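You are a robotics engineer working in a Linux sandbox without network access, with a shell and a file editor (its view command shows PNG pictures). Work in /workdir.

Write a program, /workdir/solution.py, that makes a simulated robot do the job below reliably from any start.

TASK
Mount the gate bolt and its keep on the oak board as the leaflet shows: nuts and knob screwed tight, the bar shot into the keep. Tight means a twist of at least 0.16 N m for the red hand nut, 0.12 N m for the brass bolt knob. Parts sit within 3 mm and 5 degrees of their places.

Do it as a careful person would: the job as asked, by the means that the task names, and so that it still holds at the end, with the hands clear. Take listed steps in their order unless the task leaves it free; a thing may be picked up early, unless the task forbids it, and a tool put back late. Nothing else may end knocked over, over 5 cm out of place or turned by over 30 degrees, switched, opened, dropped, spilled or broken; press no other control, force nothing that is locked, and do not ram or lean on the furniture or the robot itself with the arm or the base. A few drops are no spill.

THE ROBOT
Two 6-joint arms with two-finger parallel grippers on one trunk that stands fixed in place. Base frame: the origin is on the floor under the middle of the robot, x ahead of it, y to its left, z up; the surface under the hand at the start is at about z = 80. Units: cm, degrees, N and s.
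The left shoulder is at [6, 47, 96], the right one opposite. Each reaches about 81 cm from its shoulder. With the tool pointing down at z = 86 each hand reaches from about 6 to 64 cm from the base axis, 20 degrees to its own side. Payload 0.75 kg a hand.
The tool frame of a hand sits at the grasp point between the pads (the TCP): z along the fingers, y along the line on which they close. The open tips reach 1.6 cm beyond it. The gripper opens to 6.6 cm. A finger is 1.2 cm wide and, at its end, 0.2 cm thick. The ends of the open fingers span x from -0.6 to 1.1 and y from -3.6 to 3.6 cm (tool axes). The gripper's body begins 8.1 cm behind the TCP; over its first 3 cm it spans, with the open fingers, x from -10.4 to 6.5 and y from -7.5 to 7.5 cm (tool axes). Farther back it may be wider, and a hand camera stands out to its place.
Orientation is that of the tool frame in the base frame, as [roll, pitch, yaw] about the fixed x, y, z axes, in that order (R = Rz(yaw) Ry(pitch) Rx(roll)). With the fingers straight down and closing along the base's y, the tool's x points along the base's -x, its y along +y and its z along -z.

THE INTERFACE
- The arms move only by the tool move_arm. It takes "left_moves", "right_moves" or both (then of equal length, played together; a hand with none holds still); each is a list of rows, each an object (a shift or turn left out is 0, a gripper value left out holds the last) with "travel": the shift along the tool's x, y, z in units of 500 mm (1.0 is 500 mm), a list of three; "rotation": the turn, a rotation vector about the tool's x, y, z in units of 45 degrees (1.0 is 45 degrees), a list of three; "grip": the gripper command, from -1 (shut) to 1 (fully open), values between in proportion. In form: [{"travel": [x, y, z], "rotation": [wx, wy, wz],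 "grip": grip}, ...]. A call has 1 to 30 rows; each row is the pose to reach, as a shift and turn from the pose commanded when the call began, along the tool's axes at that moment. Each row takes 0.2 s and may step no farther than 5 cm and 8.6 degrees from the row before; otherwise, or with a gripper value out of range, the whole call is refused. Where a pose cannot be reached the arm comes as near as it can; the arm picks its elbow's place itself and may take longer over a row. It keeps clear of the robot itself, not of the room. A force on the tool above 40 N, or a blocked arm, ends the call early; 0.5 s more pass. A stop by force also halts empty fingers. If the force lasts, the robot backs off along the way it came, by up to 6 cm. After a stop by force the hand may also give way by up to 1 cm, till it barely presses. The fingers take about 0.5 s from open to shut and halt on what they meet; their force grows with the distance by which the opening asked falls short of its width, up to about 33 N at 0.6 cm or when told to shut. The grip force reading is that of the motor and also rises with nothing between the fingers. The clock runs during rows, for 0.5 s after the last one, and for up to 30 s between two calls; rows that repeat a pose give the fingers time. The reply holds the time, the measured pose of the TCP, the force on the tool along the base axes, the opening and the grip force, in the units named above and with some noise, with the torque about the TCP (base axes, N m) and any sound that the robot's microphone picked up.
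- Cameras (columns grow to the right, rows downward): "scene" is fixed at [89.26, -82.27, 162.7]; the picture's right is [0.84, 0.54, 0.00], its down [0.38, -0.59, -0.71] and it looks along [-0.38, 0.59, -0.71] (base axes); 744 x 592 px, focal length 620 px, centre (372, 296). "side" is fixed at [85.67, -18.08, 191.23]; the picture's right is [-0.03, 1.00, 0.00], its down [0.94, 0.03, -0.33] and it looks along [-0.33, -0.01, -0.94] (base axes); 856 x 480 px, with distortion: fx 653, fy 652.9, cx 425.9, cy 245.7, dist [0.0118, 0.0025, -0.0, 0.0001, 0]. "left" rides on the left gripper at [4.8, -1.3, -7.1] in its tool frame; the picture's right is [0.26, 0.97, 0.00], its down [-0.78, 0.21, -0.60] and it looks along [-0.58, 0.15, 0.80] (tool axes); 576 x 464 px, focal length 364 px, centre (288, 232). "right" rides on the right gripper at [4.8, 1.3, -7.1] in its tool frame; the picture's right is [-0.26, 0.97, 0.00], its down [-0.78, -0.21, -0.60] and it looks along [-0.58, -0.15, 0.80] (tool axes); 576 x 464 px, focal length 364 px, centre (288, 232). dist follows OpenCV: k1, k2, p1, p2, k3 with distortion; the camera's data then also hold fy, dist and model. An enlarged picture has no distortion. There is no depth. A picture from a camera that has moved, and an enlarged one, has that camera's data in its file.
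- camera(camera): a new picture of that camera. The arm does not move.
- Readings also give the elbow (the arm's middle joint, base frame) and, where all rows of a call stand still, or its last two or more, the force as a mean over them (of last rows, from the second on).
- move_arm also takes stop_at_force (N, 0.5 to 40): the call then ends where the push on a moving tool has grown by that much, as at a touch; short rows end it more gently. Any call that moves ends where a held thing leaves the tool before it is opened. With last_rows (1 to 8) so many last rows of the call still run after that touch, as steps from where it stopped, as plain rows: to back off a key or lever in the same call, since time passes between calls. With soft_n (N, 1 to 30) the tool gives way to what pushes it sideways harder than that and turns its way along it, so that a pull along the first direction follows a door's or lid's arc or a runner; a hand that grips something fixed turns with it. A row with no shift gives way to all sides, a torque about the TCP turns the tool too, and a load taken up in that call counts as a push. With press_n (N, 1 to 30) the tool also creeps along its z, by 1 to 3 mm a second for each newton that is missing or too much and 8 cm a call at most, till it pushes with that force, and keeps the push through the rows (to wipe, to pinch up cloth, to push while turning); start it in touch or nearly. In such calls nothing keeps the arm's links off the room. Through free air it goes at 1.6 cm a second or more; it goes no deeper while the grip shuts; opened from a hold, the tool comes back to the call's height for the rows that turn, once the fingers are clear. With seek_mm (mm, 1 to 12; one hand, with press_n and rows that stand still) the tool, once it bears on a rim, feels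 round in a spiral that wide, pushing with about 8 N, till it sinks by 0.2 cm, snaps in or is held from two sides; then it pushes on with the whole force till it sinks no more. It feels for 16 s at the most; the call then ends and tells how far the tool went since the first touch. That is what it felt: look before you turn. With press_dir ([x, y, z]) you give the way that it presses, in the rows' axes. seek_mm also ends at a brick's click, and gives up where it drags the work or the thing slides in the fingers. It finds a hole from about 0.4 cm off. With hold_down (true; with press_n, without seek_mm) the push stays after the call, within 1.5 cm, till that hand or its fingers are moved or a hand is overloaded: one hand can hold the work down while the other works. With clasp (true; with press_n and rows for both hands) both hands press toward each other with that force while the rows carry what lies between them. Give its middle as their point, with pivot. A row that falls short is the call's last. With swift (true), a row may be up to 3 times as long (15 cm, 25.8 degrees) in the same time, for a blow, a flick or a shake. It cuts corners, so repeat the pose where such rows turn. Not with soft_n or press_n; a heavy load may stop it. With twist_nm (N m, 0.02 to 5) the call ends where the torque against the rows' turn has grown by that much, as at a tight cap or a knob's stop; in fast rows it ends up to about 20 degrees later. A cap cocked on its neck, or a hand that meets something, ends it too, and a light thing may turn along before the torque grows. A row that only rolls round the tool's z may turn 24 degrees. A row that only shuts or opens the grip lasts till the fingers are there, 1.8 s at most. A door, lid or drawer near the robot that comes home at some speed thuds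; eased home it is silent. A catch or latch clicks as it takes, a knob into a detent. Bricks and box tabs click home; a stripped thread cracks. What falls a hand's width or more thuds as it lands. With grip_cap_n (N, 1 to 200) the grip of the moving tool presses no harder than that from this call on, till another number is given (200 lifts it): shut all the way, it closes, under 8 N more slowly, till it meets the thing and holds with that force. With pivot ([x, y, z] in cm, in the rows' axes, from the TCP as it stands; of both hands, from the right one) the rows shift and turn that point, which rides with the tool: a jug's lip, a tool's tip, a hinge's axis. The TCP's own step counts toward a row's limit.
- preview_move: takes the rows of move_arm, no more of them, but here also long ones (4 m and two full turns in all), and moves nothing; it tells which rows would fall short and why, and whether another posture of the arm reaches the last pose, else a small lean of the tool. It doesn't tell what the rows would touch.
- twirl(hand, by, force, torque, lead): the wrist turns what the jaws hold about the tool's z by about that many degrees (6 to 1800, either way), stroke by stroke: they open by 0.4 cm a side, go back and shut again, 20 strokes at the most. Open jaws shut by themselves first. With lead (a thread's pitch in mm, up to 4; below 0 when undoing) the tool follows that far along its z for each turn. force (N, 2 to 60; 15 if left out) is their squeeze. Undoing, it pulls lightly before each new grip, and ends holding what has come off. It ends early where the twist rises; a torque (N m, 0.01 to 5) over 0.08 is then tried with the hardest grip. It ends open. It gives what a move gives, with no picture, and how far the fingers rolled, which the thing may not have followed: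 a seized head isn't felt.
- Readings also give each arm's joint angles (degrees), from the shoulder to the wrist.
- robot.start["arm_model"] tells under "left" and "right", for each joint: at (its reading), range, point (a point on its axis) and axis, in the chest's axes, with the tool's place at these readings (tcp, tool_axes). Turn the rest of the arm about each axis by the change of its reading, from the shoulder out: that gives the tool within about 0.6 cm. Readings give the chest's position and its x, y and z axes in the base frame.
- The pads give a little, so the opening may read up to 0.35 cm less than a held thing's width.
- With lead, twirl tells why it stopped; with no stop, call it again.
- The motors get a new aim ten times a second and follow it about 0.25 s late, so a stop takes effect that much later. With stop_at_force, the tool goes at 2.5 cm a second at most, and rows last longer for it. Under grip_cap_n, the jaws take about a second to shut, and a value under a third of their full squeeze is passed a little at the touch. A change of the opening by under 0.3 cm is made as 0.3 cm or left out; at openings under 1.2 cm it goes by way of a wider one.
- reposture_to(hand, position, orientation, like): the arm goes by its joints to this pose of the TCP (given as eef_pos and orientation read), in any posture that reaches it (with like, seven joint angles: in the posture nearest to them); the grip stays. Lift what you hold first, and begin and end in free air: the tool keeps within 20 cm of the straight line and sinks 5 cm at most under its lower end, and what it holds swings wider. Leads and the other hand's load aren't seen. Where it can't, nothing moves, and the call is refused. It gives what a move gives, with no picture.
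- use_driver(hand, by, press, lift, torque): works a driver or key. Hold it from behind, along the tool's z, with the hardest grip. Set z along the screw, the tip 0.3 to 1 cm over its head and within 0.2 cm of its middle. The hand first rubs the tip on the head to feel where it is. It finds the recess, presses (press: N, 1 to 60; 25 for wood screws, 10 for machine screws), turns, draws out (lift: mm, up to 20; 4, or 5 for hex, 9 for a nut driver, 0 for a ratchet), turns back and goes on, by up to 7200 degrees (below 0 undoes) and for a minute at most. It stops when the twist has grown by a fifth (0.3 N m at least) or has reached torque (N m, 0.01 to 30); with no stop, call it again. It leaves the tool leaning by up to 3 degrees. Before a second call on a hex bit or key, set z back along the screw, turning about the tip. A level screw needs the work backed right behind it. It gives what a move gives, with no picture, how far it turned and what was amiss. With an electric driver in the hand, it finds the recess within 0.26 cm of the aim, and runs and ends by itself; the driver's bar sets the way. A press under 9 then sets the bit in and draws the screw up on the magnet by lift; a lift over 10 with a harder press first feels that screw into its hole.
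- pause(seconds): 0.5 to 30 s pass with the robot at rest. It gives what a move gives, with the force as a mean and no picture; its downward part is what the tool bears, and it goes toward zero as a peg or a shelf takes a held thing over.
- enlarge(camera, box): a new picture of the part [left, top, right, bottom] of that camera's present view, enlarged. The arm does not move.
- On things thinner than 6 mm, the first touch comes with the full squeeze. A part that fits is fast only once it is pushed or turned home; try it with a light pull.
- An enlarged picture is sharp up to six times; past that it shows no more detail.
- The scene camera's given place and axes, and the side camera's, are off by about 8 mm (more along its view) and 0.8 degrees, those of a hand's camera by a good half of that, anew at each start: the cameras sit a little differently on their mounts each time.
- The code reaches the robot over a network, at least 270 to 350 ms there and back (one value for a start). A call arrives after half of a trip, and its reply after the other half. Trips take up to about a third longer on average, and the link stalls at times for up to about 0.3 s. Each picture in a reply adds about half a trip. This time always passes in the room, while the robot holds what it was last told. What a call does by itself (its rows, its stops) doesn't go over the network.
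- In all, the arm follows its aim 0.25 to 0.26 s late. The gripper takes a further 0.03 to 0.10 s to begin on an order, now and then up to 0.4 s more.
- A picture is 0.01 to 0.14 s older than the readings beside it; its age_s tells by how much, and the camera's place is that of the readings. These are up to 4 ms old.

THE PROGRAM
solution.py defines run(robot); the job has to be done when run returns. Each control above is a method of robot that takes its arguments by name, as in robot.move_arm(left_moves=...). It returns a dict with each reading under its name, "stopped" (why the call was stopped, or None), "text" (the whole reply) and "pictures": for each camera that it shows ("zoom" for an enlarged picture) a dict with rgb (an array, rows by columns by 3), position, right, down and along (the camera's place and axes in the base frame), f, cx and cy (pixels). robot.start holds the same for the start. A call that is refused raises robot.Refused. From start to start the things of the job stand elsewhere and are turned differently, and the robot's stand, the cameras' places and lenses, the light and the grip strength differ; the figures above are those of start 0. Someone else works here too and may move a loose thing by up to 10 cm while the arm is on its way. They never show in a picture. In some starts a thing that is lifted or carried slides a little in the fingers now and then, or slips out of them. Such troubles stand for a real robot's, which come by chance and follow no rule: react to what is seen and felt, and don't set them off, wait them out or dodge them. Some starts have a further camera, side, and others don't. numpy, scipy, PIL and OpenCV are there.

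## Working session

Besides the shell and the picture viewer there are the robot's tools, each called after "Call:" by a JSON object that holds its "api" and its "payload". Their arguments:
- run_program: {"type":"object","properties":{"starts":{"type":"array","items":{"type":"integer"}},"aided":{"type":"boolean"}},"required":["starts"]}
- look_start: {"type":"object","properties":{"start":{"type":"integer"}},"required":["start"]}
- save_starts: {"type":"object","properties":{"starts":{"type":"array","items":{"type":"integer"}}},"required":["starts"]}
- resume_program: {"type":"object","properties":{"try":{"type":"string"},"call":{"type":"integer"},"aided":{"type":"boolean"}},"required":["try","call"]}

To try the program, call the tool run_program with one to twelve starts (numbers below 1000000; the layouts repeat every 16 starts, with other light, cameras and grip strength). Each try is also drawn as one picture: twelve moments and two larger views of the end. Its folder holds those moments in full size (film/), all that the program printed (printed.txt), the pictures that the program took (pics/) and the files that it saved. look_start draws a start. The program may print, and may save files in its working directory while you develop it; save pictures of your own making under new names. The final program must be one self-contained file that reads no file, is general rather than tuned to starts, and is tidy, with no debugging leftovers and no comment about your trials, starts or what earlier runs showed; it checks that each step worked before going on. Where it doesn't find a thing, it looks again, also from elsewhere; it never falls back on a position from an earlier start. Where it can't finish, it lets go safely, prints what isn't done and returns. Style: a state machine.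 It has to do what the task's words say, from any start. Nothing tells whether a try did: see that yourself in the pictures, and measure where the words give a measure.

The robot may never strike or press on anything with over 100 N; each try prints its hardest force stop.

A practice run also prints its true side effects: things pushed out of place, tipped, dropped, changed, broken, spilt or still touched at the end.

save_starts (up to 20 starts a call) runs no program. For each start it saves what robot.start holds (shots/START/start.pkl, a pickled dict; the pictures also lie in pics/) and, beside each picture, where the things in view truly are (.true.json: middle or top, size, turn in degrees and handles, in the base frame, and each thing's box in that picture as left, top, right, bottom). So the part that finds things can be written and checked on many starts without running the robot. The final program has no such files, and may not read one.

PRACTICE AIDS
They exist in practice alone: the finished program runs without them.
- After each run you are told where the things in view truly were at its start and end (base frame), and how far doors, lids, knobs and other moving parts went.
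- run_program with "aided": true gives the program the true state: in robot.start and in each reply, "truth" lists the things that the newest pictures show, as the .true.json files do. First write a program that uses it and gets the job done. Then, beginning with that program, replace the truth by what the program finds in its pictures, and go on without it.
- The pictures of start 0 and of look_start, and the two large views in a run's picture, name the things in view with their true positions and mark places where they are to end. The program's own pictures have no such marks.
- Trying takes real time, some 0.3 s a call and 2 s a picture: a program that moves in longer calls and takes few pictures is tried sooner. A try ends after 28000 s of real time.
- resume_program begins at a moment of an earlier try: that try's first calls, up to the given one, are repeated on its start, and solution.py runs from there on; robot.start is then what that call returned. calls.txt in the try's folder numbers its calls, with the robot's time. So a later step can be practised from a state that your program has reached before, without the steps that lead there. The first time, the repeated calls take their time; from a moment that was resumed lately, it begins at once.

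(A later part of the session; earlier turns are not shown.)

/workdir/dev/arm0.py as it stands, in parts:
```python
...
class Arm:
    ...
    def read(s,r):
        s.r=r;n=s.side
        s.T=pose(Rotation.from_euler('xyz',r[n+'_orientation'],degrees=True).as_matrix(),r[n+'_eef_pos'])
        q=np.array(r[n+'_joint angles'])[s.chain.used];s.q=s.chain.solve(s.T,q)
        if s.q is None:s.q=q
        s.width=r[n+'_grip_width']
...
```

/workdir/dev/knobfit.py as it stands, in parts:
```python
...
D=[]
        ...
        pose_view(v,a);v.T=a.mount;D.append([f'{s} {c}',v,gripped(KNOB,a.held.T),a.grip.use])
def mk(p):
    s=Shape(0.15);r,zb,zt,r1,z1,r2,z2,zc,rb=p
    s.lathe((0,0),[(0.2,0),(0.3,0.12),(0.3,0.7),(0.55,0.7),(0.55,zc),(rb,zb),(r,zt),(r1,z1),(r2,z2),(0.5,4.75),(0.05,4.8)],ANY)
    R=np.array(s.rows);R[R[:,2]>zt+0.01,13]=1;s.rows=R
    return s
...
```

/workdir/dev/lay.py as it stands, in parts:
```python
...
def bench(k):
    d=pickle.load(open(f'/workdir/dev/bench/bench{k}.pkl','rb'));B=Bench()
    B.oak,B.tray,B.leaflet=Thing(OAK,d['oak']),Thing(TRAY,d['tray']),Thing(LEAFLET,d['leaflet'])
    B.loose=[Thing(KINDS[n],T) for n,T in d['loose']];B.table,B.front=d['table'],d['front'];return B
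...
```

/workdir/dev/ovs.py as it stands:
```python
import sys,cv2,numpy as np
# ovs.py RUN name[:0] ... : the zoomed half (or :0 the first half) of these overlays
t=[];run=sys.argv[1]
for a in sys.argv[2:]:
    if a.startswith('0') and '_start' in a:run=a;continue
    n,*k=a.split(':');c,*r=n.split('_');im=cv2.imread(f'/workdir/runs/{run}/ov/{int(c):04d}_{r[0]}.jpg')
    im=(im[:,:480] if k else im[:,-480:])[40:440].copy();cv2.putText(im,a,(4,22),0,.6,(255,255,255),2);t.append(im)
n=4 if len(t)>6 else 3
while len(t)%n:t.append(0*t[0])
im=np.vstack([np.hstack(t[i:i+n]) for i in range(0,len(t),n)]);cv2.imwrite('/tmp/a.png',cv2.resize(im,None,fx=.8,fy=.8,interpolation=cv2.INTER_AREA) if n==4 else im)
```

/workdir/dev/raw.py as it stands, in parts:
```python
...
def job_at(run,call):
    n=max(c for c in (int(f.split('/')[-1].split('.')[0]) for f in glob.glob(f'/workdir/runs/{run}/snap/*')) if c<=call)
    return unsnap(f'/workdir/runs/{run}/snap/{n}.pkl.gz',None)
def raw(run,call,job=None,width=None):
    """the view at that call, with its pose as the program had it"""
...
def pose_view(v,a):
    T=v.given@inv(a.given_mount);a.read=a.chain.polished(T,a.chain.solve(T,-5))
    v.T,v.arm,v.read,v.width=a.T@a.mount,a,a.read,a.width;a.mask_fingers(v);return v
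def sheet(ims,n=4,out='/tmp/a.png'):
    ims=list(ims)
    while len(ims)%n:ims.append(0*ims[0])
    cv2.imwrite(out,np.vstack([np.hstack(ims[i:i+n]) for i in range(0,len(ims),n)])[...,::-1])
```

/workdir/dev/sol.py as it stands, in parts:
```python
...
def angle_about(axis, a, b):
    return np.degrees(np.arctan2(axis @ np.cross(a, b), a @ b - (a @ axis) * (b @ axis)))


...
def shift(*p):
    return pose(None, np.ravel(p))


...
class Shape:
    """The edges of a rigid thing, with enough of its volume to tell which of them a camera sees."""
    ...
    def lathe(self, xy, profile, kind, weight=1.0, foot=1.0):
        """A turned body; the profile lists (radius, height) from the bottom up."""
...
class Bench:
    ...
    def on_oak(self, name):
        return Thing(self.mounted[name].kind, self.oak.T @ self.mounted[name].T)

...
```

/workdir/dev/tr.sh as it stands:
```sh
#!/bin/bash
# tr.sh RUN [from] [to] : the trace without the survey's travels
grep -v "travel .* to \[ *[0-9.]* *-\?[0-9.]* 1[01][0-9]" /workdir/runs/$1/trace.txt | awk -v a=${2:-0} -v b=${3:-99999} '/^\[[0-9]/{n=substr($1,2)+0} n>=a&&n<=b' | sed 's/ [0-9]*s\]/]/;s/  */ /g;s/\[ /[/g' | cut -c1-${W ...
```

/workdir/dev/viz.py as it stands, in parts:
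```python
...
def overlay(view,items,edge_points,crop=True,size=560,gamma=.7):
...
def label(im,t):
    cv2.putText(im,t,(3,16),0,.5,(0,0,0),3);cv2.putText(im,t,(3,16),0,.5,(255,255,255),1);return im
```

View /tmp/a.png

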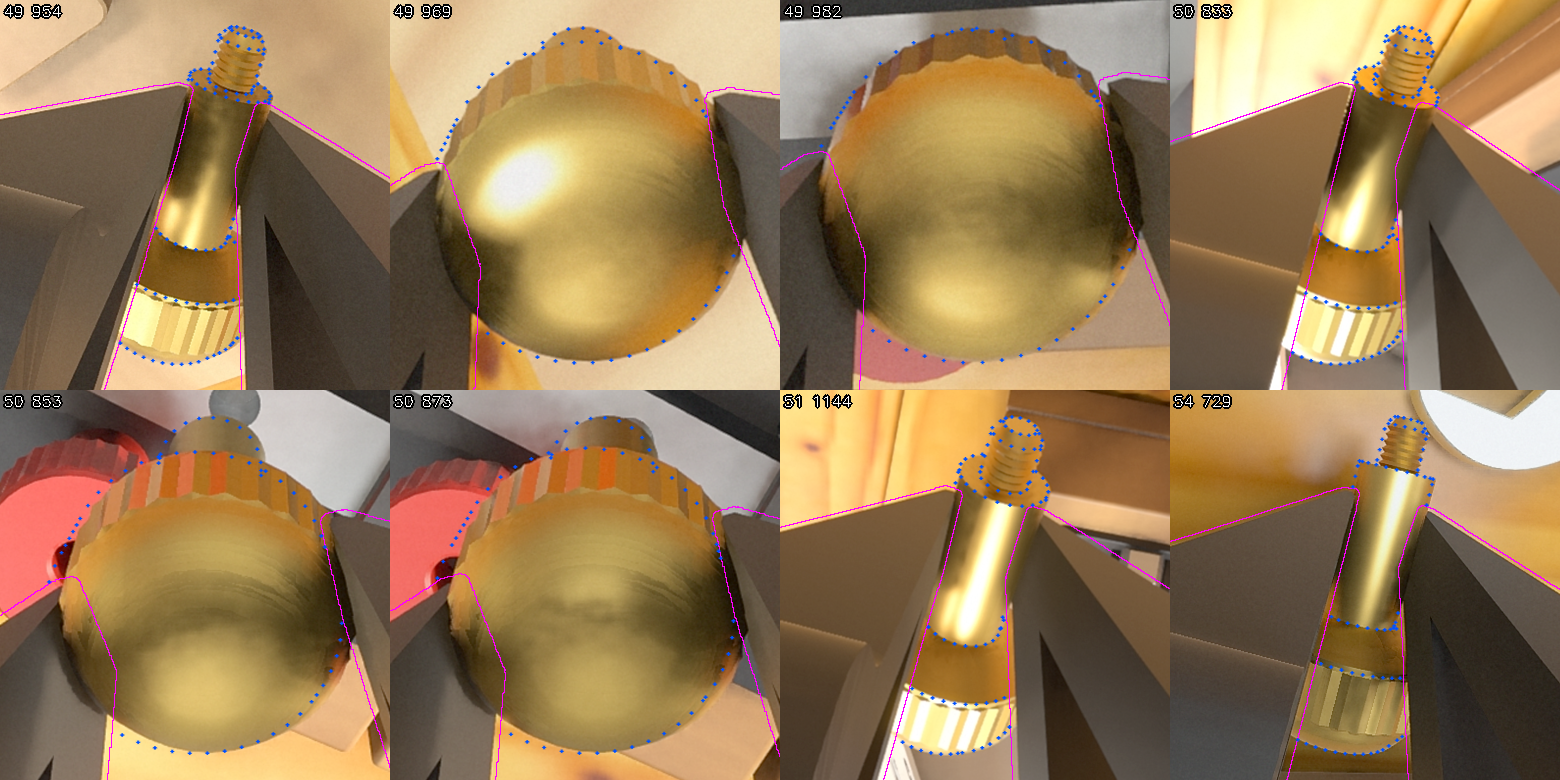

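```bash
cd /workdir; python - <<'E'
import re
s=open('dev/knobfit.py').read()
s=s[:s.index('def mk(p)')]+'''for s in (49,54,58):
    run=f'037_start{s}';cs=[int(l.split()[0][1:]) for l in open(f'/workdir/runs/{run}/trace.txt') if 'refit knob' in l]
    for c in cs[1::3]:
        job=job_at(run,cs[-1]);v=raw(run,c,job);a=job.arm;pose_view(v,a);T=job.bench.on_oak('knob').T@shift(0,0,0.3)
        T,_=fit([(KNOB.shape,v)],T,(1,1,.5,.1,.1,.01),(0.8,)+CLOSE_SPANS);D.append([f'{s} {c}',v,T,'on'])
def mk(p):
    s=Shape(0.15);zb,zt,r1,z1,r2,z2,zc,rb,rt=p
    s.lathe((0,0),[(0.2,0),(0.3,0.12),(0.3,0.7),(0.55,0.7),(0.55,zc),(rb,zb),(rt,zt),(r1,z1),(r2,z2),(0.5,4.74),(0.05,4.8)],ANY)
    R=np.array(s.rows);R[R[:,2]>zt+0.01,13]=1;R[abs(R[:,2]-zt)<0.005,13]=0;s.rows=R
    return s
def score(p,keep=False):
    s=mk(p);t=[]
    for d in D:
        on=d[3]=='on'
        T,sh=fit([(s,d[1])],d[2],(.3,.3,.3,.3,.3,.01) if on else (0.4,0.08,0.3,0.4,6,0.4),CLOSE_SPANS[1:] if keep else CLOSE_SPANS[3:],frame=np.eye(4) if on else inv(d[2])@shift(PAD));t.append(sh)
        if keep:d[2]=T
    return np.mean(t)
if __name__=='__main__':
    p=np.array([3.4,4.3,1.15,4.47,0.9,4.63,3.0,1.24,1.24]);print(score(p,True))
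    for step in (0.06,0.04,0.025,0.015,0.025):
        best=score(p,True);best=score(p)
        for i in range(len(p)-1):
            for sg in(1,-1):
                while True:
                    q=p.copy();q[i]+=sg*step;sc=score(q)
                    if sc>best+2e-4:p,best=q,sc
                    else:break
        print(step,best,p.round(3).tolist(),flush=True)
    score(p,True)
    for d in D:
        if d[3]=='mount':print(d[0],d[3],d[2][:3,3],round(angle_about(Y,Z,-d[2][:3,2]),1),round(angle_about(X,Z,-d[2][:3,2]),1))
    sheet([label(overlay(d[1],[(mk(p),d[2])],edge_points,size=390),d[0]) for d in [D[i] for i in(3,9,10,11,20,26,-1,-4)]])
'''
open('dev/knobfit.py','w').write(s)
E
time python dev/knobfit.py
```

```text
0.7314598989641512
0.06 0.7491427628387817 [3.46, 4.36, 1.09, 4.47, 0.9, 4.63, 2.94, 1.24, 1.24]
0.04 0.7559840320694855 [3.46, 4.36, 1.09, 4.47, 0.9, 4.63, 2.94, 1.24, 1.24]
0.025 0.7583042713159648 [3.485, 4.36, 1.065, 4.47, 0.9, 4.63, 2.915, 1.24, 1.24]
0.015 0.7588733084118335 [3.485, 4.36, 1.05, 4.47, 0.9, 4.63, 2.93, 1.24, 1.24]
0.025 0.7585461727452634 [3.485, 4.36, 1.05, 4.47, 0.9, 4.63, 2.93, 1.24, 1.24]
49 969 mount [0.25 0.03 5.09] -1.4 -0.2
49 975 mount [0.25 0.02 5.08] -1.5 -0.2
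49 982 mount [-0.11 -0.03  5.09] -6.3 0.6
50 847 mount [0.59 0.05 5.02] 0.9 -0.3
50 853 mount [0.59 0.04 5.02] 0.7 -0.3
50 862 mount [0.48 0.06 5.05] -0.7 -0.6
50 873 mount [0.51 0.05 5.05] -0.4 -0.4
51 1163 mount [ 0.38 -0.14  5.17] -1.4 2.0
54 764 mount [0.33 0.03 4.88] -1.2 -0.2
54 770 mount [0.33 0.02 4.87] -1.4 -0.2
54 779 mount [ 0.07 -0.04  4.94] -4.8 0.6
54 790 mount [0.32 0.03 4.89] -1.6 -0.2
58 884 mount [0.46 0.09 5.15] -0.7 -1.2
58 890 mount [0.46 0.07 5.14] -0.7 -0.9
58 898 mount [0.32 0.09 5.26] -2.4 -1.1
real	0m26.821s
user	0m26.775s
sys	0m0.093s
```

View /tmp/a.png

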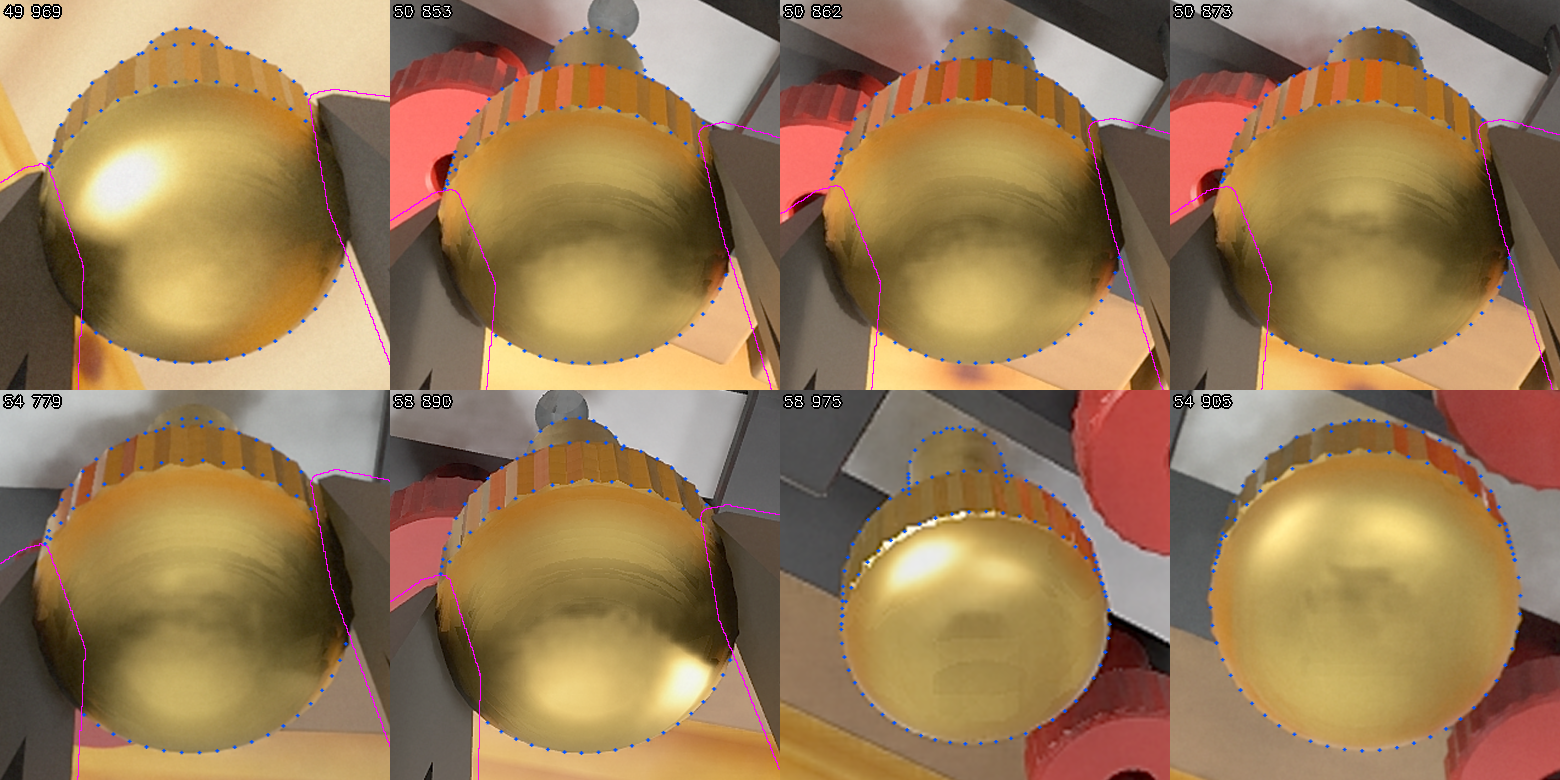

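```bash
cd /workdir; python dev/ovs.py 037_start49 827_first 874_first 921_first 943_first 037_start50 979_first 037_start51 1258_first $(ls runs/037_start51/ov | tail -1 | sed 's/.jpg//') 037_start58 169_first;  dev/tr.sh 037_start51 1290 1320 | cut -c1-150; dev/tr.sh 037_start49 820 828 | cut -c1-150; grep -A3 "survey" runs/037_start49/trace.txt | grep knob; grep -A8 "survey" runs/037_start49/trace.txt | grep "  knob"
```

```text
[1303] measure_joints [361, 546] [array([-1.61, -1.03, 1.13, 1.87, 2.72, 2.03]), array([-0.01, -0.64, 0.54, 1.2 , -0.61, 0.61])]
[1303] survey missed [] oak [41.56 -25.96 83.58] z[-0.01 0. 1. ] yaw-80.7 
 knob [37.62 -26.61 84.97] z[0.91 -0.14 0.38] yaw-8.9
[1303] ===== PLAN knob cpu 294
[1303] fetch right give cost 22.4 thing [37.62 -26.61 84.97] z[0.91 -0.14 0.38] yaw-8.9 spot [33.53 -5.03 81.18]
[1303] ===== PICK knob cpu 295
[1304] travel right to [40.3 -27.03 92.91] lean 5 miss [0.19 0.16 0.76] q [29. 15. 97. 3. 73. 36.]
[1305] identify knob share 0.69 d[0.43 -0.35 -0.13] [-4.27 -14.34 0.04]
[1305] ===== PLAN knob cpu 295
[1305] fetch right give cost 23.2 thing [37.62 -26.96 84.52] z[0.8 -0.05 0.6 ] yaw-3.6 spot [31.01 -8.06 81.14]
[1305] ===== PICK knob cpu 295
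[1306] travel right to [37.27 -26.94 92.67] lean 17 miss [0.01 0.07 -0.02] q [39. 0. 118. -14. 50. 51.]
[1307] identify knob share 0.59 d[0.13 -0. -0.13] [-0.43 -1.8 0. ]
[1311] STOP stopped in row 5 (right hand): the force on the tool passed its limit at 45 N (the readings are from after the stop); the commanded pose i
[1311] close_in miss [0.64 -0.01 -1.75 0.57 0.04 -1.43] w2.92
[1311] grasp share 0.52 d[-0.01 0. -0.01] [0.05 -0.54 -0. ] w2.92
[1311] PRINT knob, pick: the right arm stopped in row 5 (right hand): the force on the tool passed its limit at 45 N (the readings are from after the 
[825] sight_oak share 0.65 d[-0.02 0.02 0.03] [0.1 0.05 0.03] [35.03 -27.7 83.43] z[-0. -0. 1.] yaw-87.1
[825] refit bar share 0.74 d[-0.01 0.01 0.04] [0. 0. 0.3] [-0.17 0.01 0.99] z[0. -0. 1.] yaw0.3
[825] PRINT bar: done
[825] ===== PLAN bar cpu 183
[825] fetch right give cost 13.6 thing [25.89 -18.34 81.08] z[0.25 0.97 0.05] yaw75.6 spot [26.7 0.78 82. ]
[825] ===== PICK knob cpu 185
[826] travel right to [26.31 -16.7 88.36] lean 3 miss [-0.05 -0.02 -0.17] q [56. 9. 114. 1. 54. -20.]
[827] identify knob share 0.34 d[0.98 -0.18 0.26] [-4.64 3.01 -0.02]
[827] PRINT knob, pick: the knob is not where it was
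[827] ===== RECOVER knob cpu 185
      knob [ 25.89 -18.24  80.81] z[0.25 0.97 0.04] yaw75.4
      knob [ 25.89 -18.34  81.08] z[0.25 0.97 0.05] yaw75.6
      knob [ 25.77 -17.85  80.92] z[0.23 0.97 0.01] yaw76.9
[872 1705s] ===== PLAN knob cpu 207
      knob [ 26.48 -18.27  80.78] z[0.21 0.98 0.05] yaw77.6
[919 1806s] ===== PLAN knob cpu 233
      knob [ 26.52 -18.4   80.69] z[0.21 0.97 0.08] yaw77.8
      knob [ 25.89 -18.24  80.81] z[0.25 0.97 0.04] yaw75.4
      knob [ 25.89 -18.34  81.08] z[0.25 0.97 0.05] yaw75.6
      knob [ 25.77 -17.85  80.92] z[0.23 0.97 0.01] yaw76.9
      knob [ 26.48 -18.27  80.78] z[0.21 0.98 0.05] yaw77.6
```

View /tmp/a.png

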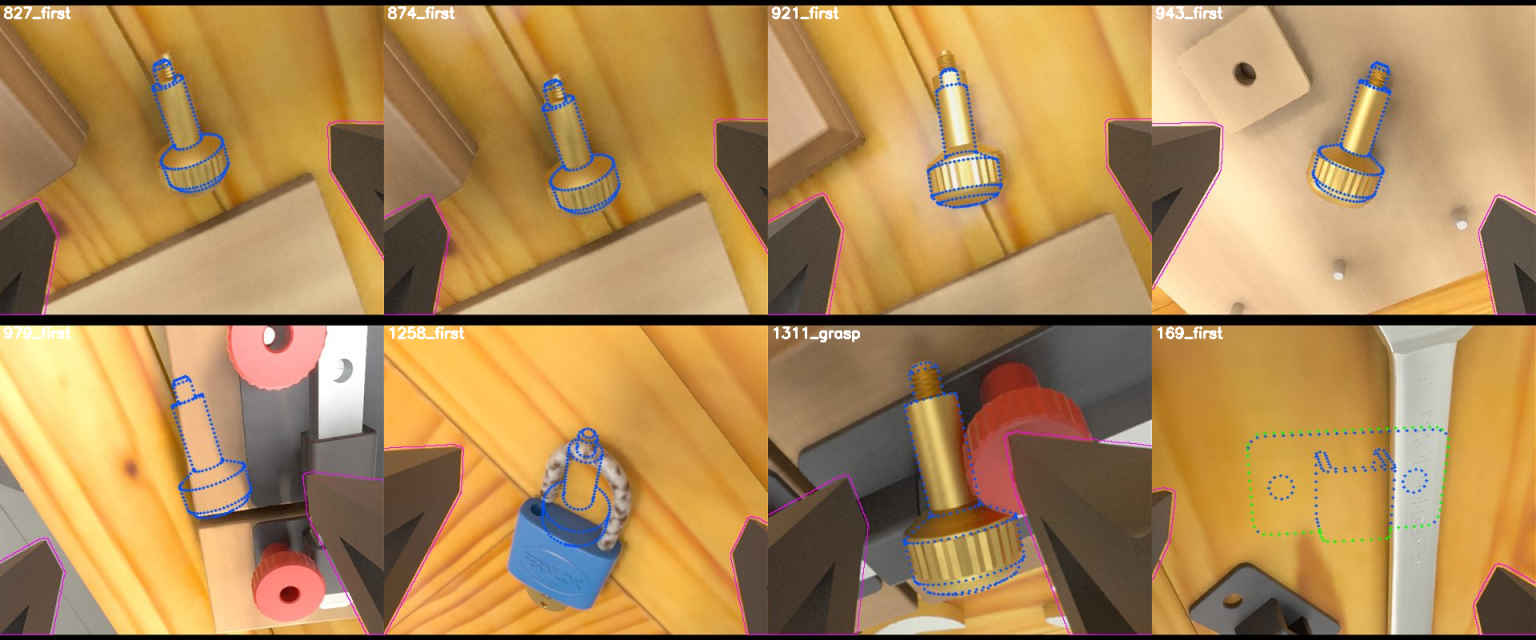

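```bash
cd /workdir; wc -l dev/src/*.py; cat dev/src/80_job.py
```

```text
   158 dev/src/10_geo.py
   349 dev/src/20_shape.py
   278 dev/src/30_arm.py
    89 dev/src/40_calib.py
   327 dev/src/50_find.py
   344 dev/src/60_plan.py
   289 dev/src/70_hands.py
   479 dev/src/80_job.py
  2313 total


# ---------------------------------------------------------------- the job

class State(Enum):
    CALIBRATE = auto()
    SURVEY = auto()
    PLAN = auto()
    PICK = auto()
    RELAY = auto()
    HAND_OVER = auto()
    SEAT = auto()
    CHECK = auto()
    SCREW = auto()
    TIGHTEN = auto()
    INSERT = auto()
    SHOOT = auto()
    INSPECT = auto()
    SLIDE = auto()
    RECOVER = auto()
    GIVE_UP = auto()
    DONE = auto()


def around(xy, radius, heights):
    return np.array([[xy[0] + x, xy[1] + y, z] for x in (-radius, radius) for y in (-radius, radius) for z in heights])


class Job:
    """Each state is a method of the same name that returns the next state."""

    SETBACKS = 7  # allowed for each step
    RUNNING_GRIP = 22.0

    def __init__(self, robot):
        self.bench = Bench()
        self.hands = Hands(robot, self.bench)
        self.state, self.todo, self.step = State.CALIBRATE, list(STEPS), STEPS[0]
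        self.arm = self.choice = None
        self.surveys = self.setbacks = self.plans = self.strokes = self.inspections = 0

    def advance(self):
        try:
            self.state = getattr(self, self.state.name.lower())()
        except Setback as setback:
            print(f"{self.step.name}, {self.state.name.lower()}: {setback}")
            self.setbacks += 1
            self.state = State.RECOVER if self.setbacks <= self.SETBACKS else State.GIVE_UP

    def planner(self, step=None):
        return Planner(self.bench, self.hands.arms, step or self.step)

    def finish_step(self):
        print(f"{self.step.name}: done")
        self.todo.remove(self.step)
        self.setbacks = self.plans = self.strokes = 0
        return State.PLAN

    def marks(self):
        """Points on the oak board that show where the present part has to go."""
        kind, place = self.step.kind, self.step.place
        if kind is BAR:
            guide = around((REAR_GUIDE + 0.5, 0), 1.0, (SHEET, GUIDE_TOP))
            return np.vstack([guide, around((REAR_GUIDE + 1, 0), 3, [0])])
        if kind is KNOB:
            return around(self.bench.mounted["bar"].T[:2, 3], 0.6, [BAR_Z + 0.65])
        studs = {PLATE: STUDS[:2], KEEP: [STUDS[2], (KEEP_X, 2)], NUT: [place[:2, 3]]}[kind]
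        return np.vstack([around(xy, 0.35, (SHEET, STUD_TOP)) for xy in studs])

    def calibrate(self):
        return self.survey(calibrate=True)

    def survey(self, calibrate=False):
        calibrate = calibrate or any(arm.mount is arm.given_mount for arm in self.hands.arms)
        self.surveys += 1
        views, matches = self.hands.look_round(self.surveys - 1, calibrate)
        if matches < 40:
            raise Setback("too little of the table is seen to check the arms against")
        missed = self.bench.survey(views, [step.kind for step in self.todo if step.name not in self.bench.mounted])
        if OAK in missed:
            raise Setback("the oak board is not found")
        return State.PLAN

    def plan(self):
        if not self.todo:
            return State.INSPECT
        self.step, self.plans = self.todo[0], self.plans + 1
        if self.plans > 12:
            self.plans = 0
            raise Setback("no headway")
        if self.step.name in self.bench.mounted:
            return State.SHOOT if self.step.kind is BAR else State.SCREW
        things = [thing for thing in self.bench.loose if thing.kind is self.step.kind]
        self.choice = self.planner().fetch(things)
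        if not self.choice:
            raise Setback(f"the {self.step.kind.name} is {'out of reach' if things else 'not found'}")
        self.arm = self.choice.arm
        return State.PICK

    def pick(self):
        arm, pick, thing, kind = self.arm, self.choice, self.choice.thing, self.step.kind
        self.hands.park(self.hands.other(arm))
        self.hands.travel(arm, thing.T @ pick.T @ shift(0, 0, -HOVER))
        view, planned = arm.look(thing.corners, 2.5), thing.T @ pick.T
        ground = shift(*thing.middle[:2], max(TABLE, thing.corners[:, 2].min() - 0.4))
        T, share = identify(kind, [thing.T] + [ground @ rest for rest in kind.rests if kind is NUT], [view])
        if share < 0.85 * kind.sure:
            raise Setback(f"the {kind.name} is not where it was")
        thing.T = levelled(kind, alike(kind, T, thing.T))
        if kind is BAR and hole_depth(thing.T, [view]) < UNSEEN:
            thing.T = hole_up(thing.T, [view])
        change = difference(thing.T @ pick.T @ shift(PAD), planned @ shift(PAD))
        if np.linalg.norm(change[:3]) > 1.2 or np.linalg.norm(change[3:]) > 7:
            return State.PLAN
        arm.jaws(pick.grip.opening)
        self.hands.grasp(arm, thing, pick, view, lying=True)
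        self.bench.loose.remove(thing)
        arm.slide_to(shift(0, 0, HOVER / 2) @ arm.T, 0.8)
        self.hands.sight_held(arm)
        if pick.spot is not None:
            return State.RELAY
        return State.HAND_OVER if pick.grip.use == GIVE else State.INSERT if kind is BAR else State.SEAT

    def relay(self):
        self.hands.set_down(self.arm, self.choice.spot)
        return State.PLAN

    def offer(self, giver, taker):
        """Holds the part out to the other hand, which looks at it; returns it, the way to take it and the picture."""
        kind = self.step.kind
        _, meeting = self.planner().meeting(giver, inv(giver.held.T), giver.grip.opening)
        if not meeting:
            raise Setback("the hands cannot meet")
        place, take = meeting
        self.hands.park(taker)
        self.hands.travel(giver, place @ inv(giver.held.T))
        self.hands.sight_held(giver)
        thing = Thing(kind, giver.load)
        self.hands.travel(taker, thing.T @ take.T @ shift(0, 0, -HOVER))
        view = taker.look(thing.corners, 2.0)
        T, share = examine(kind, thing.T, [view])
        if share < 0.7 * kind.sure:
            raise Setback(f"the {kind.name} is not seen in the other hand")
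        thing.T = alike(kind, T, thing.T)
        return thing, take, view

    def hand_over(self):
        giver, taker, kind = self.arm, self.hands.other(self.arm), self.step.kind
        faces = [giver.held.T @ turn(roll * X) for roll in ((0, 180, 90, -90) if kind is BAR else (0,))]
        for giver.held.T in [T for T in faces if kind is not BAR or T[2, 2] > -0.5]:
            thing, take, view = self.offer(giver, taker)
            if kind is not BAR or hole_depth(thing.T, [view]) >= UNSEEN:
                break
        else:
            raise Setback("the bar's hole is not seen")
        taker.jaws(take.grip.opening)
        self.hands.grasp(taker, thing, take, view, lying=False)
        self.hands.let_go(giver, 1.8, HOVER)
        self.hands.park(giver)
        self.hands.sight_held(taker)
        self.arm = taker
        return State.INSERT if kind is BAR else State.SEAT

    def place_of(self, step):
        """Where a part belongs on the oak board, as the parts under it really lie."""
        return shift(*self.bench.mounted["bar"].T[:2, 3], step.place[2, 3]) if step.kind is KNOB else step.place

    def arc(self, arm):
        first, last = self.planner().arc(arm, GRIPS[self.step.kind][0])
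        if first - last < 30:
            raise Setback("there is no room to turn the hand")
        return first, last

    def seat(self):
        arm, step, bench, hands = self.arm, self.step, self.bench, self.hands
        if step.thread:
            first, last = self.arc(arm)
            spin = turn((first - angle_about(Z, GRIPS[step.kind][0].T[:3, 0], inv(arm.held.T)[:3, 0]) - 3) * Z)
        else:
            spin = self.planner().mounting(arm, inv(arm.held.T), arm.grip.opening)[1]
        for aside in (0 * X, 0 * X, 0.15 * X, -0.15 * X, 0.15 * Y, -0.15 * Y):
            T = bench.oak.T @ self.place_of(step) @ spin @ inv(arm.held.T)
            hands.travel(arm, hands.vantage(arm, T, apply(bench.oak.T, self.marks())))
            views = hands.sight_oak(arm, self.marks())
            if step.kind is KNOB:
                bench.refit("bar", views, (0.3, 0.05, 0.01, 0.01, 0.01, 0.2), CLOSE_SPANS[1:])
            hands.sight_marks(views, self.marks())
            arm.slide_to(bench.oak.T @ self.place_of(step) @ shift(0, 0, step.entry + 0.8) @ spin @ inv(arm.held.T))
            hands.sight_held(arm)
            hands.sight_marks(hands.glance(arm, self.marks()), self.marks())
            goal = bench.oak.T @ self.place_of(step) @ shift(aside) @ spin
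            sunk = hands.lower(arm, goal, step.entry, step.entry - step.thread if step.thread else 0.5)
            if step.thread and angle(arm.load[:3, 2], Z) < 5:
                T = pose(swing(arm.load[:3, 2], Z) @ arm.load[:3, :3], arm.load[:3, 3])
                hands.wind(arm, T, first - last - 8, 0.25 if sunk else 0.45)
            if hands.is_fast(arm, self.marks()) if step.thread else sunk and hands.is_down(arm, goal):
                break
            arm.slide_to(shift(0, 0, goal[2, 3] + step.entry + 1 - arm.load[2, 3]) @ arm.T, 0.5, learn=False)
        else:
            raise Setback(f"the {step.kind.name} does not go on")
        if step.thread:
            bench.mounted[step.name] = Thing(step.kind, self.place_of(step) @ shift(0, 0, step.thread - PITCH))
            arm.held = None
            return State.SCREW
        if step.kind is PLATE:
            self.make_room(arm)
        hands.let_go(arm, 1.0)
        return State.CHECK

    def check(self):
        """Looks whether the plate or the keep lies flat on its studs."""
        step, bench = self.step, self.bench
        part = bench.mounted[step.name] = Thing(step.kind, step.place)
        try:
            views = self.hands.sight_oak(self.arm, part.corners, step.name)
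            self.hands.sight_marks(views, self.marks(), step.name)
            share = bench.refit(step.name, views, (0.3, 0.3, 0.5, 3, 3, 2), CLOSE_SPANS)
        finally:
            del bench.mounted[step.name]
        off = difference(part.T, step.place)
        if share < 0.8 * step.kind.sure or np.linalg.norm(off[:3]) > 0.45 or np.linalg.norm(off[3:]) > 5:
            raise Setback(f"the {step.kind.name} does not lie in its place")
        bench.mounted[step.name] = Thing(step.kind, step.place)
        return self.finish_step()

    def make_room(self, arm):
        """Draws the oak board a little away from the leaflet if a hand could hardly turn the keep's nut there."""
        oak, was = self.bench.oak, self.bench.oak.T
        for distance in (0, 1.5, 2.0, 2.5):
            oak.T = was @ shift(-distance, 0, 0)
            first, last = self.planner(STEPS[4]).arc(self.hands.arms[0], GRIPS[NUT][0])
            if first - last >= 150:
                break
        if distance:
            arm.slide_to(shift(oak.T[:3, 3] - was[:3, 3]) @ arm.T, 0.3, learn=False)

    def regrip(self, spin, force):
        """Takes hold of the part that is being screwed, at that spin of the hand; returns the part's pose."""
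        arm, step, bench, hands, grip = self.arm, self.step, self.bench, self.hands, GRIPS[self.step.kind][0]
        part = bench.mounted[step.name]

        def place():
            return bench.oak.T @ shift(part.T[:3, 3]) @ turn(spin * Z)

        far = np.linalg.norm(arm.miss(place() @ grip.T, PAD)[:3]) > 1.5
        arm.held = None
        arm.jaws(grip.opening)
        arm.realign()
        if far:
            hands.travel(arm, place() @ grip.T @ shift(0, 0, -3))
        else:
            arm.roll(arm.joints_for(place() @ grip.T)[5] - arm.q[5])
        views = hands.sight_oak(arm, part.corners, step.name)
        if bench.refit(step.name, views, (0.1, 0.1, 0.3, 0.5, 0.5, 0.01), CLOSE_SPANS[1:]) < 0.8 * step.kind.sure:
            del bench.mounted[step.name]
            raise Setback(f"the {step.kind.name} is not on its thread")
        if step.kind is KNOB:
            bench.mounted["bar"].T = shift(part.T[0, 3], 0, BAR_Z)
        hands.close_in(arm, place() @ grip.T, grip, force)
        return place()

    def screw(self):
        step = self.step
        if self.arm.opening:
            arcs = [(self.planner().arc(arm, GRIPS[step.kind][0]), arm) for arm in self.hands.arms]
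            self.arm = max(arcs, key=lambda found: found[0][0] - found[0][1] + 60 * (found[1] is self.arm))[1]
            self.hands.park(self.hands.other(self.arm))
        first, last = self.arc(self.arm)
        T = self.regrip(first, self.RUNNING_GRIP)
        self.strokes += (first - last) / 360
        if self.strokes > step.thread / PITCH + 5:
            self.strokes = 0
            raise Setback(f"the {step.kind.name} does not get tight")
        tight = self.hands.wind(self.arm, T, first - last - 5, 0.15)
        part = self.bench.mounted[step.name]
        part.T = shift(0, 0, 0 if tight else -PITCH * (first - last) / 360) @ part.T
        return State.TIGHTEN if tight else State.SCREW

    def tighten(self):
        step, arm = self.step, self.arm
        first, last = self.arc(arm)
        T, turned = self.regrip(first, 200), 0
        while arm.twist < step.torque:
            turned += 2.5 if arm.twist > 0.06 else 5
            if turned > min(45, first - last):
                return State.SCREW
            arm.follow([arm.joints_for(T @ shift(0, 0, -0.35) @ turn(-turned * Z) @ GRIPS[step.kind][0].T)], False)
        height = self.bench.mounted[step.name].T[2, 3] - step.place[2, 3]
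        self.hands.let_go(arm)
        if height > 0.3:
            raise Setback(f"the {step.kind.name} is tight but stands {height:.1f} cm too high")
        self.bench.mounted[step.name].T = self.place_of(step)
        return self.finish_step()

    def channel(self, x):
        """The bar's pose in the guides with its middle at x on the oak board. Once through the rear guide its
        nose is kept down on the plate, where it cannot miss the next one's height."""
        through = ramp(x, GATES[0] + 2, GATES[1] - 2)
        nose = self.bench.on_oak("bolt plate").T @ shift(x + 8.5 - PLATE_X, 0, BAR_Z + 0.08 * (1 - through))
        return nose @ turn(0.8 * through * Y) @ shift(-8.5, 0, 0)

    def bar_x(self, arm):
        return (inv(self.bench.oak.T) @ arm.load)[0, 3]

    def feed(self, arm, gate):
        """Takes the held bar's nose into a guide; if it pushes the board along instead, it is aimed otherwise."""
        nose = apply(arm.held.T, 8.5 * X)
        first = gate == GATES[0]
        aims = [shift(aside) for aside in (0 * Y, 0 * Y, 0.25 * Z, 0.25 * Y, -0.25 * Y, -0.25 * Z)] if first else [
            turn(tilt) for tilt in (0 * Y, 0.8 * Y, 0.5 * Y + 1.6 * Z, 0.5 * Y - 1.6 * Z)]
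        for aim in aims:
            arm.slide_to(self.channel(gate - 0.6) @ aim @ inv(arm.held.T), 0.5, learn=first)
            self.hands.watch_bar(arm)
            T, along = self.channel(gate - 0.3) @ aim @ inv(arm.held.T), self.bench.oak.T[:3, 0]
            arm.settle(T, nose, along, 0.06 if first else 0.12, 0.25)
            arm.slide_to(shift(1.4 * along) @ T, 0.2, learn=False)
            self.hands.watch_bar(arm)
            if self.bar_x(arm) > gate + 0.7:
                return
        arm.slide_to(self.channel(gate - 1.5) @ inv(arm.held.T), 0.5)
        raise Setback("the bar does not go into the guide")

    def push(self, arm):
        """Slides the held bar on as far as the hand can go with it."""
        self.hands.align_scene(arm)
        end = self.planner().farthest(arm, inv(arm.held.T), arm.grip.width, self.bar_x(arm))
        for gate in GATES[GATES + 0.7 > self.bar_x(arm)]:
            if end < gate + 1.1:
                end = min(end, gate - 0.5)
                break
            self.feed(arm, gate)
        for x in np.linspace(self.bar_x(arm), end, 2 + int(max(0, end - self.bar_x(arm)) / 2.5))[1:]:
            arm.slide_to(self.channel(x) @ inv(arm.held.T), 0.4, learn=False)
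            self.hands.watch_bar(arm)
            if self.bar_x(arm) < x - 1:
                break

    def insert(self):
        arm, bench, hands = self.arm, self.bench, self.hands
        arm.held.T = alike(BAR, arm.held.T, inv(arm.grip.T))
        T = self.channel(BAR_BALANCED - 1) @ inv(arm.held.T)
        hands.travel(arm, hands.vantage(arm, T, apply(bench.oak.T, self.marks()), (4.5, 6)))
        hands.sight_oak(arm, self.marks())
        arm.slide_to(shift(0, 0, 3.5) @ self.channel(BAR_START - 0.8) @ inv(arm.held.T))
        hands.sight_held(arm)
        arm.slide_to(self.channel(BAR_START - 0.8) @ inv(arm.held.T), 0.8)
        hands.sight_held(arm)
        self.push(arm)
        if self.bar_x(arm) < BAR_BALANCED - 2:
            arm.slide_to(self.channel(BAR_START - 0.5) @ inv(arm.held.T), 0.5)
            raise Setback("the hand cannot take the bar far enough")
        bench.mounted["bar"] = Thing(BAR, shift(self.bar_x(arm), 0, BAR_Z))
        hands.let_go(arm)
        return State.SHOOT

    def refit_bar(self, views):
        """Measures where the bar lies in the guides; returns how far along the oak board its middle is."""
        bar, sigma = self.bench.mounted["bar"], (0.5, 0.1, 0.1, 0.1, 2, 1)
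        if bar.T[0, 3] > GATES[1] + 0.7:
            bar.T, sigma = shift(bar.T[0, 3], 0, BAR_Z), (0.5, 0.05, 0.01, 0.01, 0.01, 0.3)
        if self.bench.refit("bar", views, sigma, (0.8,) + CLOSE_SPANS) < 0.8 * BAR.sure:
            del self.bench.mounted["bar"]
            raise Setback("the bar is not in the guides")
        return bar.T[0, 3]

    def sight_bar(self, arm):
        points = apply(self.bench.mounted["bar"].T, [[-8.5, 0, 0], [1, 0, 0]])
        return self.refit_bar(self.hands.sight_oak(arm, points, "bar"))

    def shoot(self):
        bench, hands, bar = self.bench, self.hands, self.bench.mounted["bar"]
        self.strokes += 1
        if self.strokes > 7:
            self.strokes = 0
            raise Setback("the bar does not go home")
        x = bar.T[0, 3]
        pick = self.planner().pushing(BAR_ENDS, x) if x < BAR_X - 3.5 else None
        pick = pick or self.planner().pushing(BAR_NUDGES, x)
        if not pick:
            raise Setback("the bar's end is out of reach")
        arm, grip = pick.arm, pick.grip
        self.arm = arm
        hands.park(hands.other(arm))
        arm.jaws(arm.WIDEST)
        hands.travel(arm, bench.on_oak("bar").T @ grip.T @ shift(0, 0, -3.5))
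        if self.sight_bar(arm) < BAR_X - 0.12:
            T = bench.on_oak("bar").T
            arm.jaws(grip.opening)
            if grip.width:
                hands.close_in(arm, T @ grip.T, grip)
                T = flat(T, bench.oak.T @ shift(0, 0, BAR_Z)) if bar.T[0, 3] > REAR_GUIDE else T
                arm.held, arm.grip = Thing(BAR, gripped(BAR, inv(arm.T) @ T)), grip
                self.push(arm)
                bar.T = shift(self.bar_x(arm), 0, BAR_Z)
                hands.let_go(arm)
            else:
                P = placed(grip.T, hand_balls(0.0, arm.sign, FINE))
                slack = -8.5 - P[np.abs(P[:, 2]) < 0.55, 0].max()
                arm.slide_to(T @ shift(slack - 0.5, 0, 0) @ grip.T, 0.8)
                arm.settle(T @ shift(slack - 0.4, 0, 0) @ grip.T, PAD, T[:3, 0], 0.08)
                way = min(BAR_X, max(bar.T[0, 3], GATES[2]) + 1.8) - bar.T[0, 3]
                arm.slide_to(T @ shift(slack + way, 0, 0) @ grip.T, 0.25)
                bar.T = shift((inv(bench.oak.T) @ arm.T @ inv(grip.T))[0, 3] - slack, 0, BAR_Z)
                arm.slide_to(shift(-0.5 * T[:3, 0]) @ arm.T)
                arm.jaws(arm.WIDEST)
                hands.back_off(arm, 3.5)
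            self.sight_bar(arm)
        return self.finish_step() if bar.T[0, 3] > BAR_X - 0.18 else State.SHOOT

    def inspect(self):
        """Looks the finished work over, and goes back to what is not in its place."""
        arm, bench, hands = self.arm, self.bench, self.hands
        self.inspections += 1
        points = np.vstack([thing.corners for thing in bench.mounted.values()])
        T = bench.oak.T @ shift(0, 0, 6) @ turn(np.mean(self.arc(arm)) * Z) @ DOWN
        arm.jaws(arm.WIDEST)
        hands.travel(arm, hands.vantage(arm, T, apply(bench.oak.T, points), (3, 6)))
        views = hands.sight_oak(arm, points, "bar")
        hands.sight_marks(views, points, "bar")
        for step in (step for step in STEPS if step.kind is not BAR):
            if bench.refit(step.name, views, (0.2, 0.1, 0.03, 0.3, 0.3, 0.5), CLOSE_SPANS) < 0.8 * step.kind.sure:
                print(f"{step.name}: not plainly seen in the last look")
        off = bench.mounted["knob"].T[0, 3] - BAR_X
        bench.mounted["bar"].T = shift(BAR_X + off, 0, BAR_Z)
        if abs(off) > 0.13 and self.inspections < 5:
            return State.SLIDE
        if abs(off) > 0.3:
            print(f"not done: the bar is {abs(off):.1f} cm from its place")
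        for arm in hands.arms:
            hands.park(arm)
        return State.DONE

    def slide(self):
        """Moves the bar to its place by its knob."""
        arm, bench = self.arm, self.bench
        off = bench.mounted["bar"].T[0, 3] - BAR_X
        self.regrip(np.mean(self.arc(arm)), self.RUNNING_GRIP)
        goal = shift(-off * bench.oak.T[:3, 0]) @ arm.T
        arm.slide_to(goal, 0.2, learn=False)
        arm.settle(goal, PAD, within=0.06)
        for name in ("bar", "knob"):
            bench.mounted[name].T = shift(-off, 0, 0) @ bench.mounted[name].T
        self.hands.let_go(arm)
        return State.INSPECT

    def free_hands(self):
        """Gets both hands clear of the work, and sets down what they hold."""
        for arm in self.hands.arms:
            holding = arm.held and self.step.name not in self.bench.mounted and arm.width > 0.5
            if not holding:
                self.hands.let_go(arm, 1.0 * (arm.opening < 0.1), 4.0 * (arm.T[2, 3] < TABLE + 20))
        for arm in self.hands.arms:
            if arm.held:
                self.hands.park(self.hands.other(arm))
                arm.slide_to(shift(0, 0, 2) @ arm.T)
                thing, grip = Thing(arm.held.kind, arm.load), replace(arm.grip, T=inv(arm.held.T))
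                pick = self.planner().relay(thing, [Pick(arm, thing, np.eye(4), grip)], self.hands.room(arm), False)[1]
                self.hands.set_down(arm, pick.spot if pick else self.choice.thing.T)

    def recover(self):
        self.free_hands()
        self.todo = [step for step in STEPS if step in self.todo or step.name not in self.bench.mounted]
        return State.SURVEY

    def give_up(self):
        try:
            self.free_hands()
            for arm in self.hands.arms:
                self.hands.park(arm)
        except Setback as setback:
            print(f"could not clear the hands: {setback}")
        print("not done:", ", ".join(step.name for step in self.todo))
        return State.DONE


def run(robot):
    job = Job(robot)
    while job.state is not State.DONE:
        job.advance()
```

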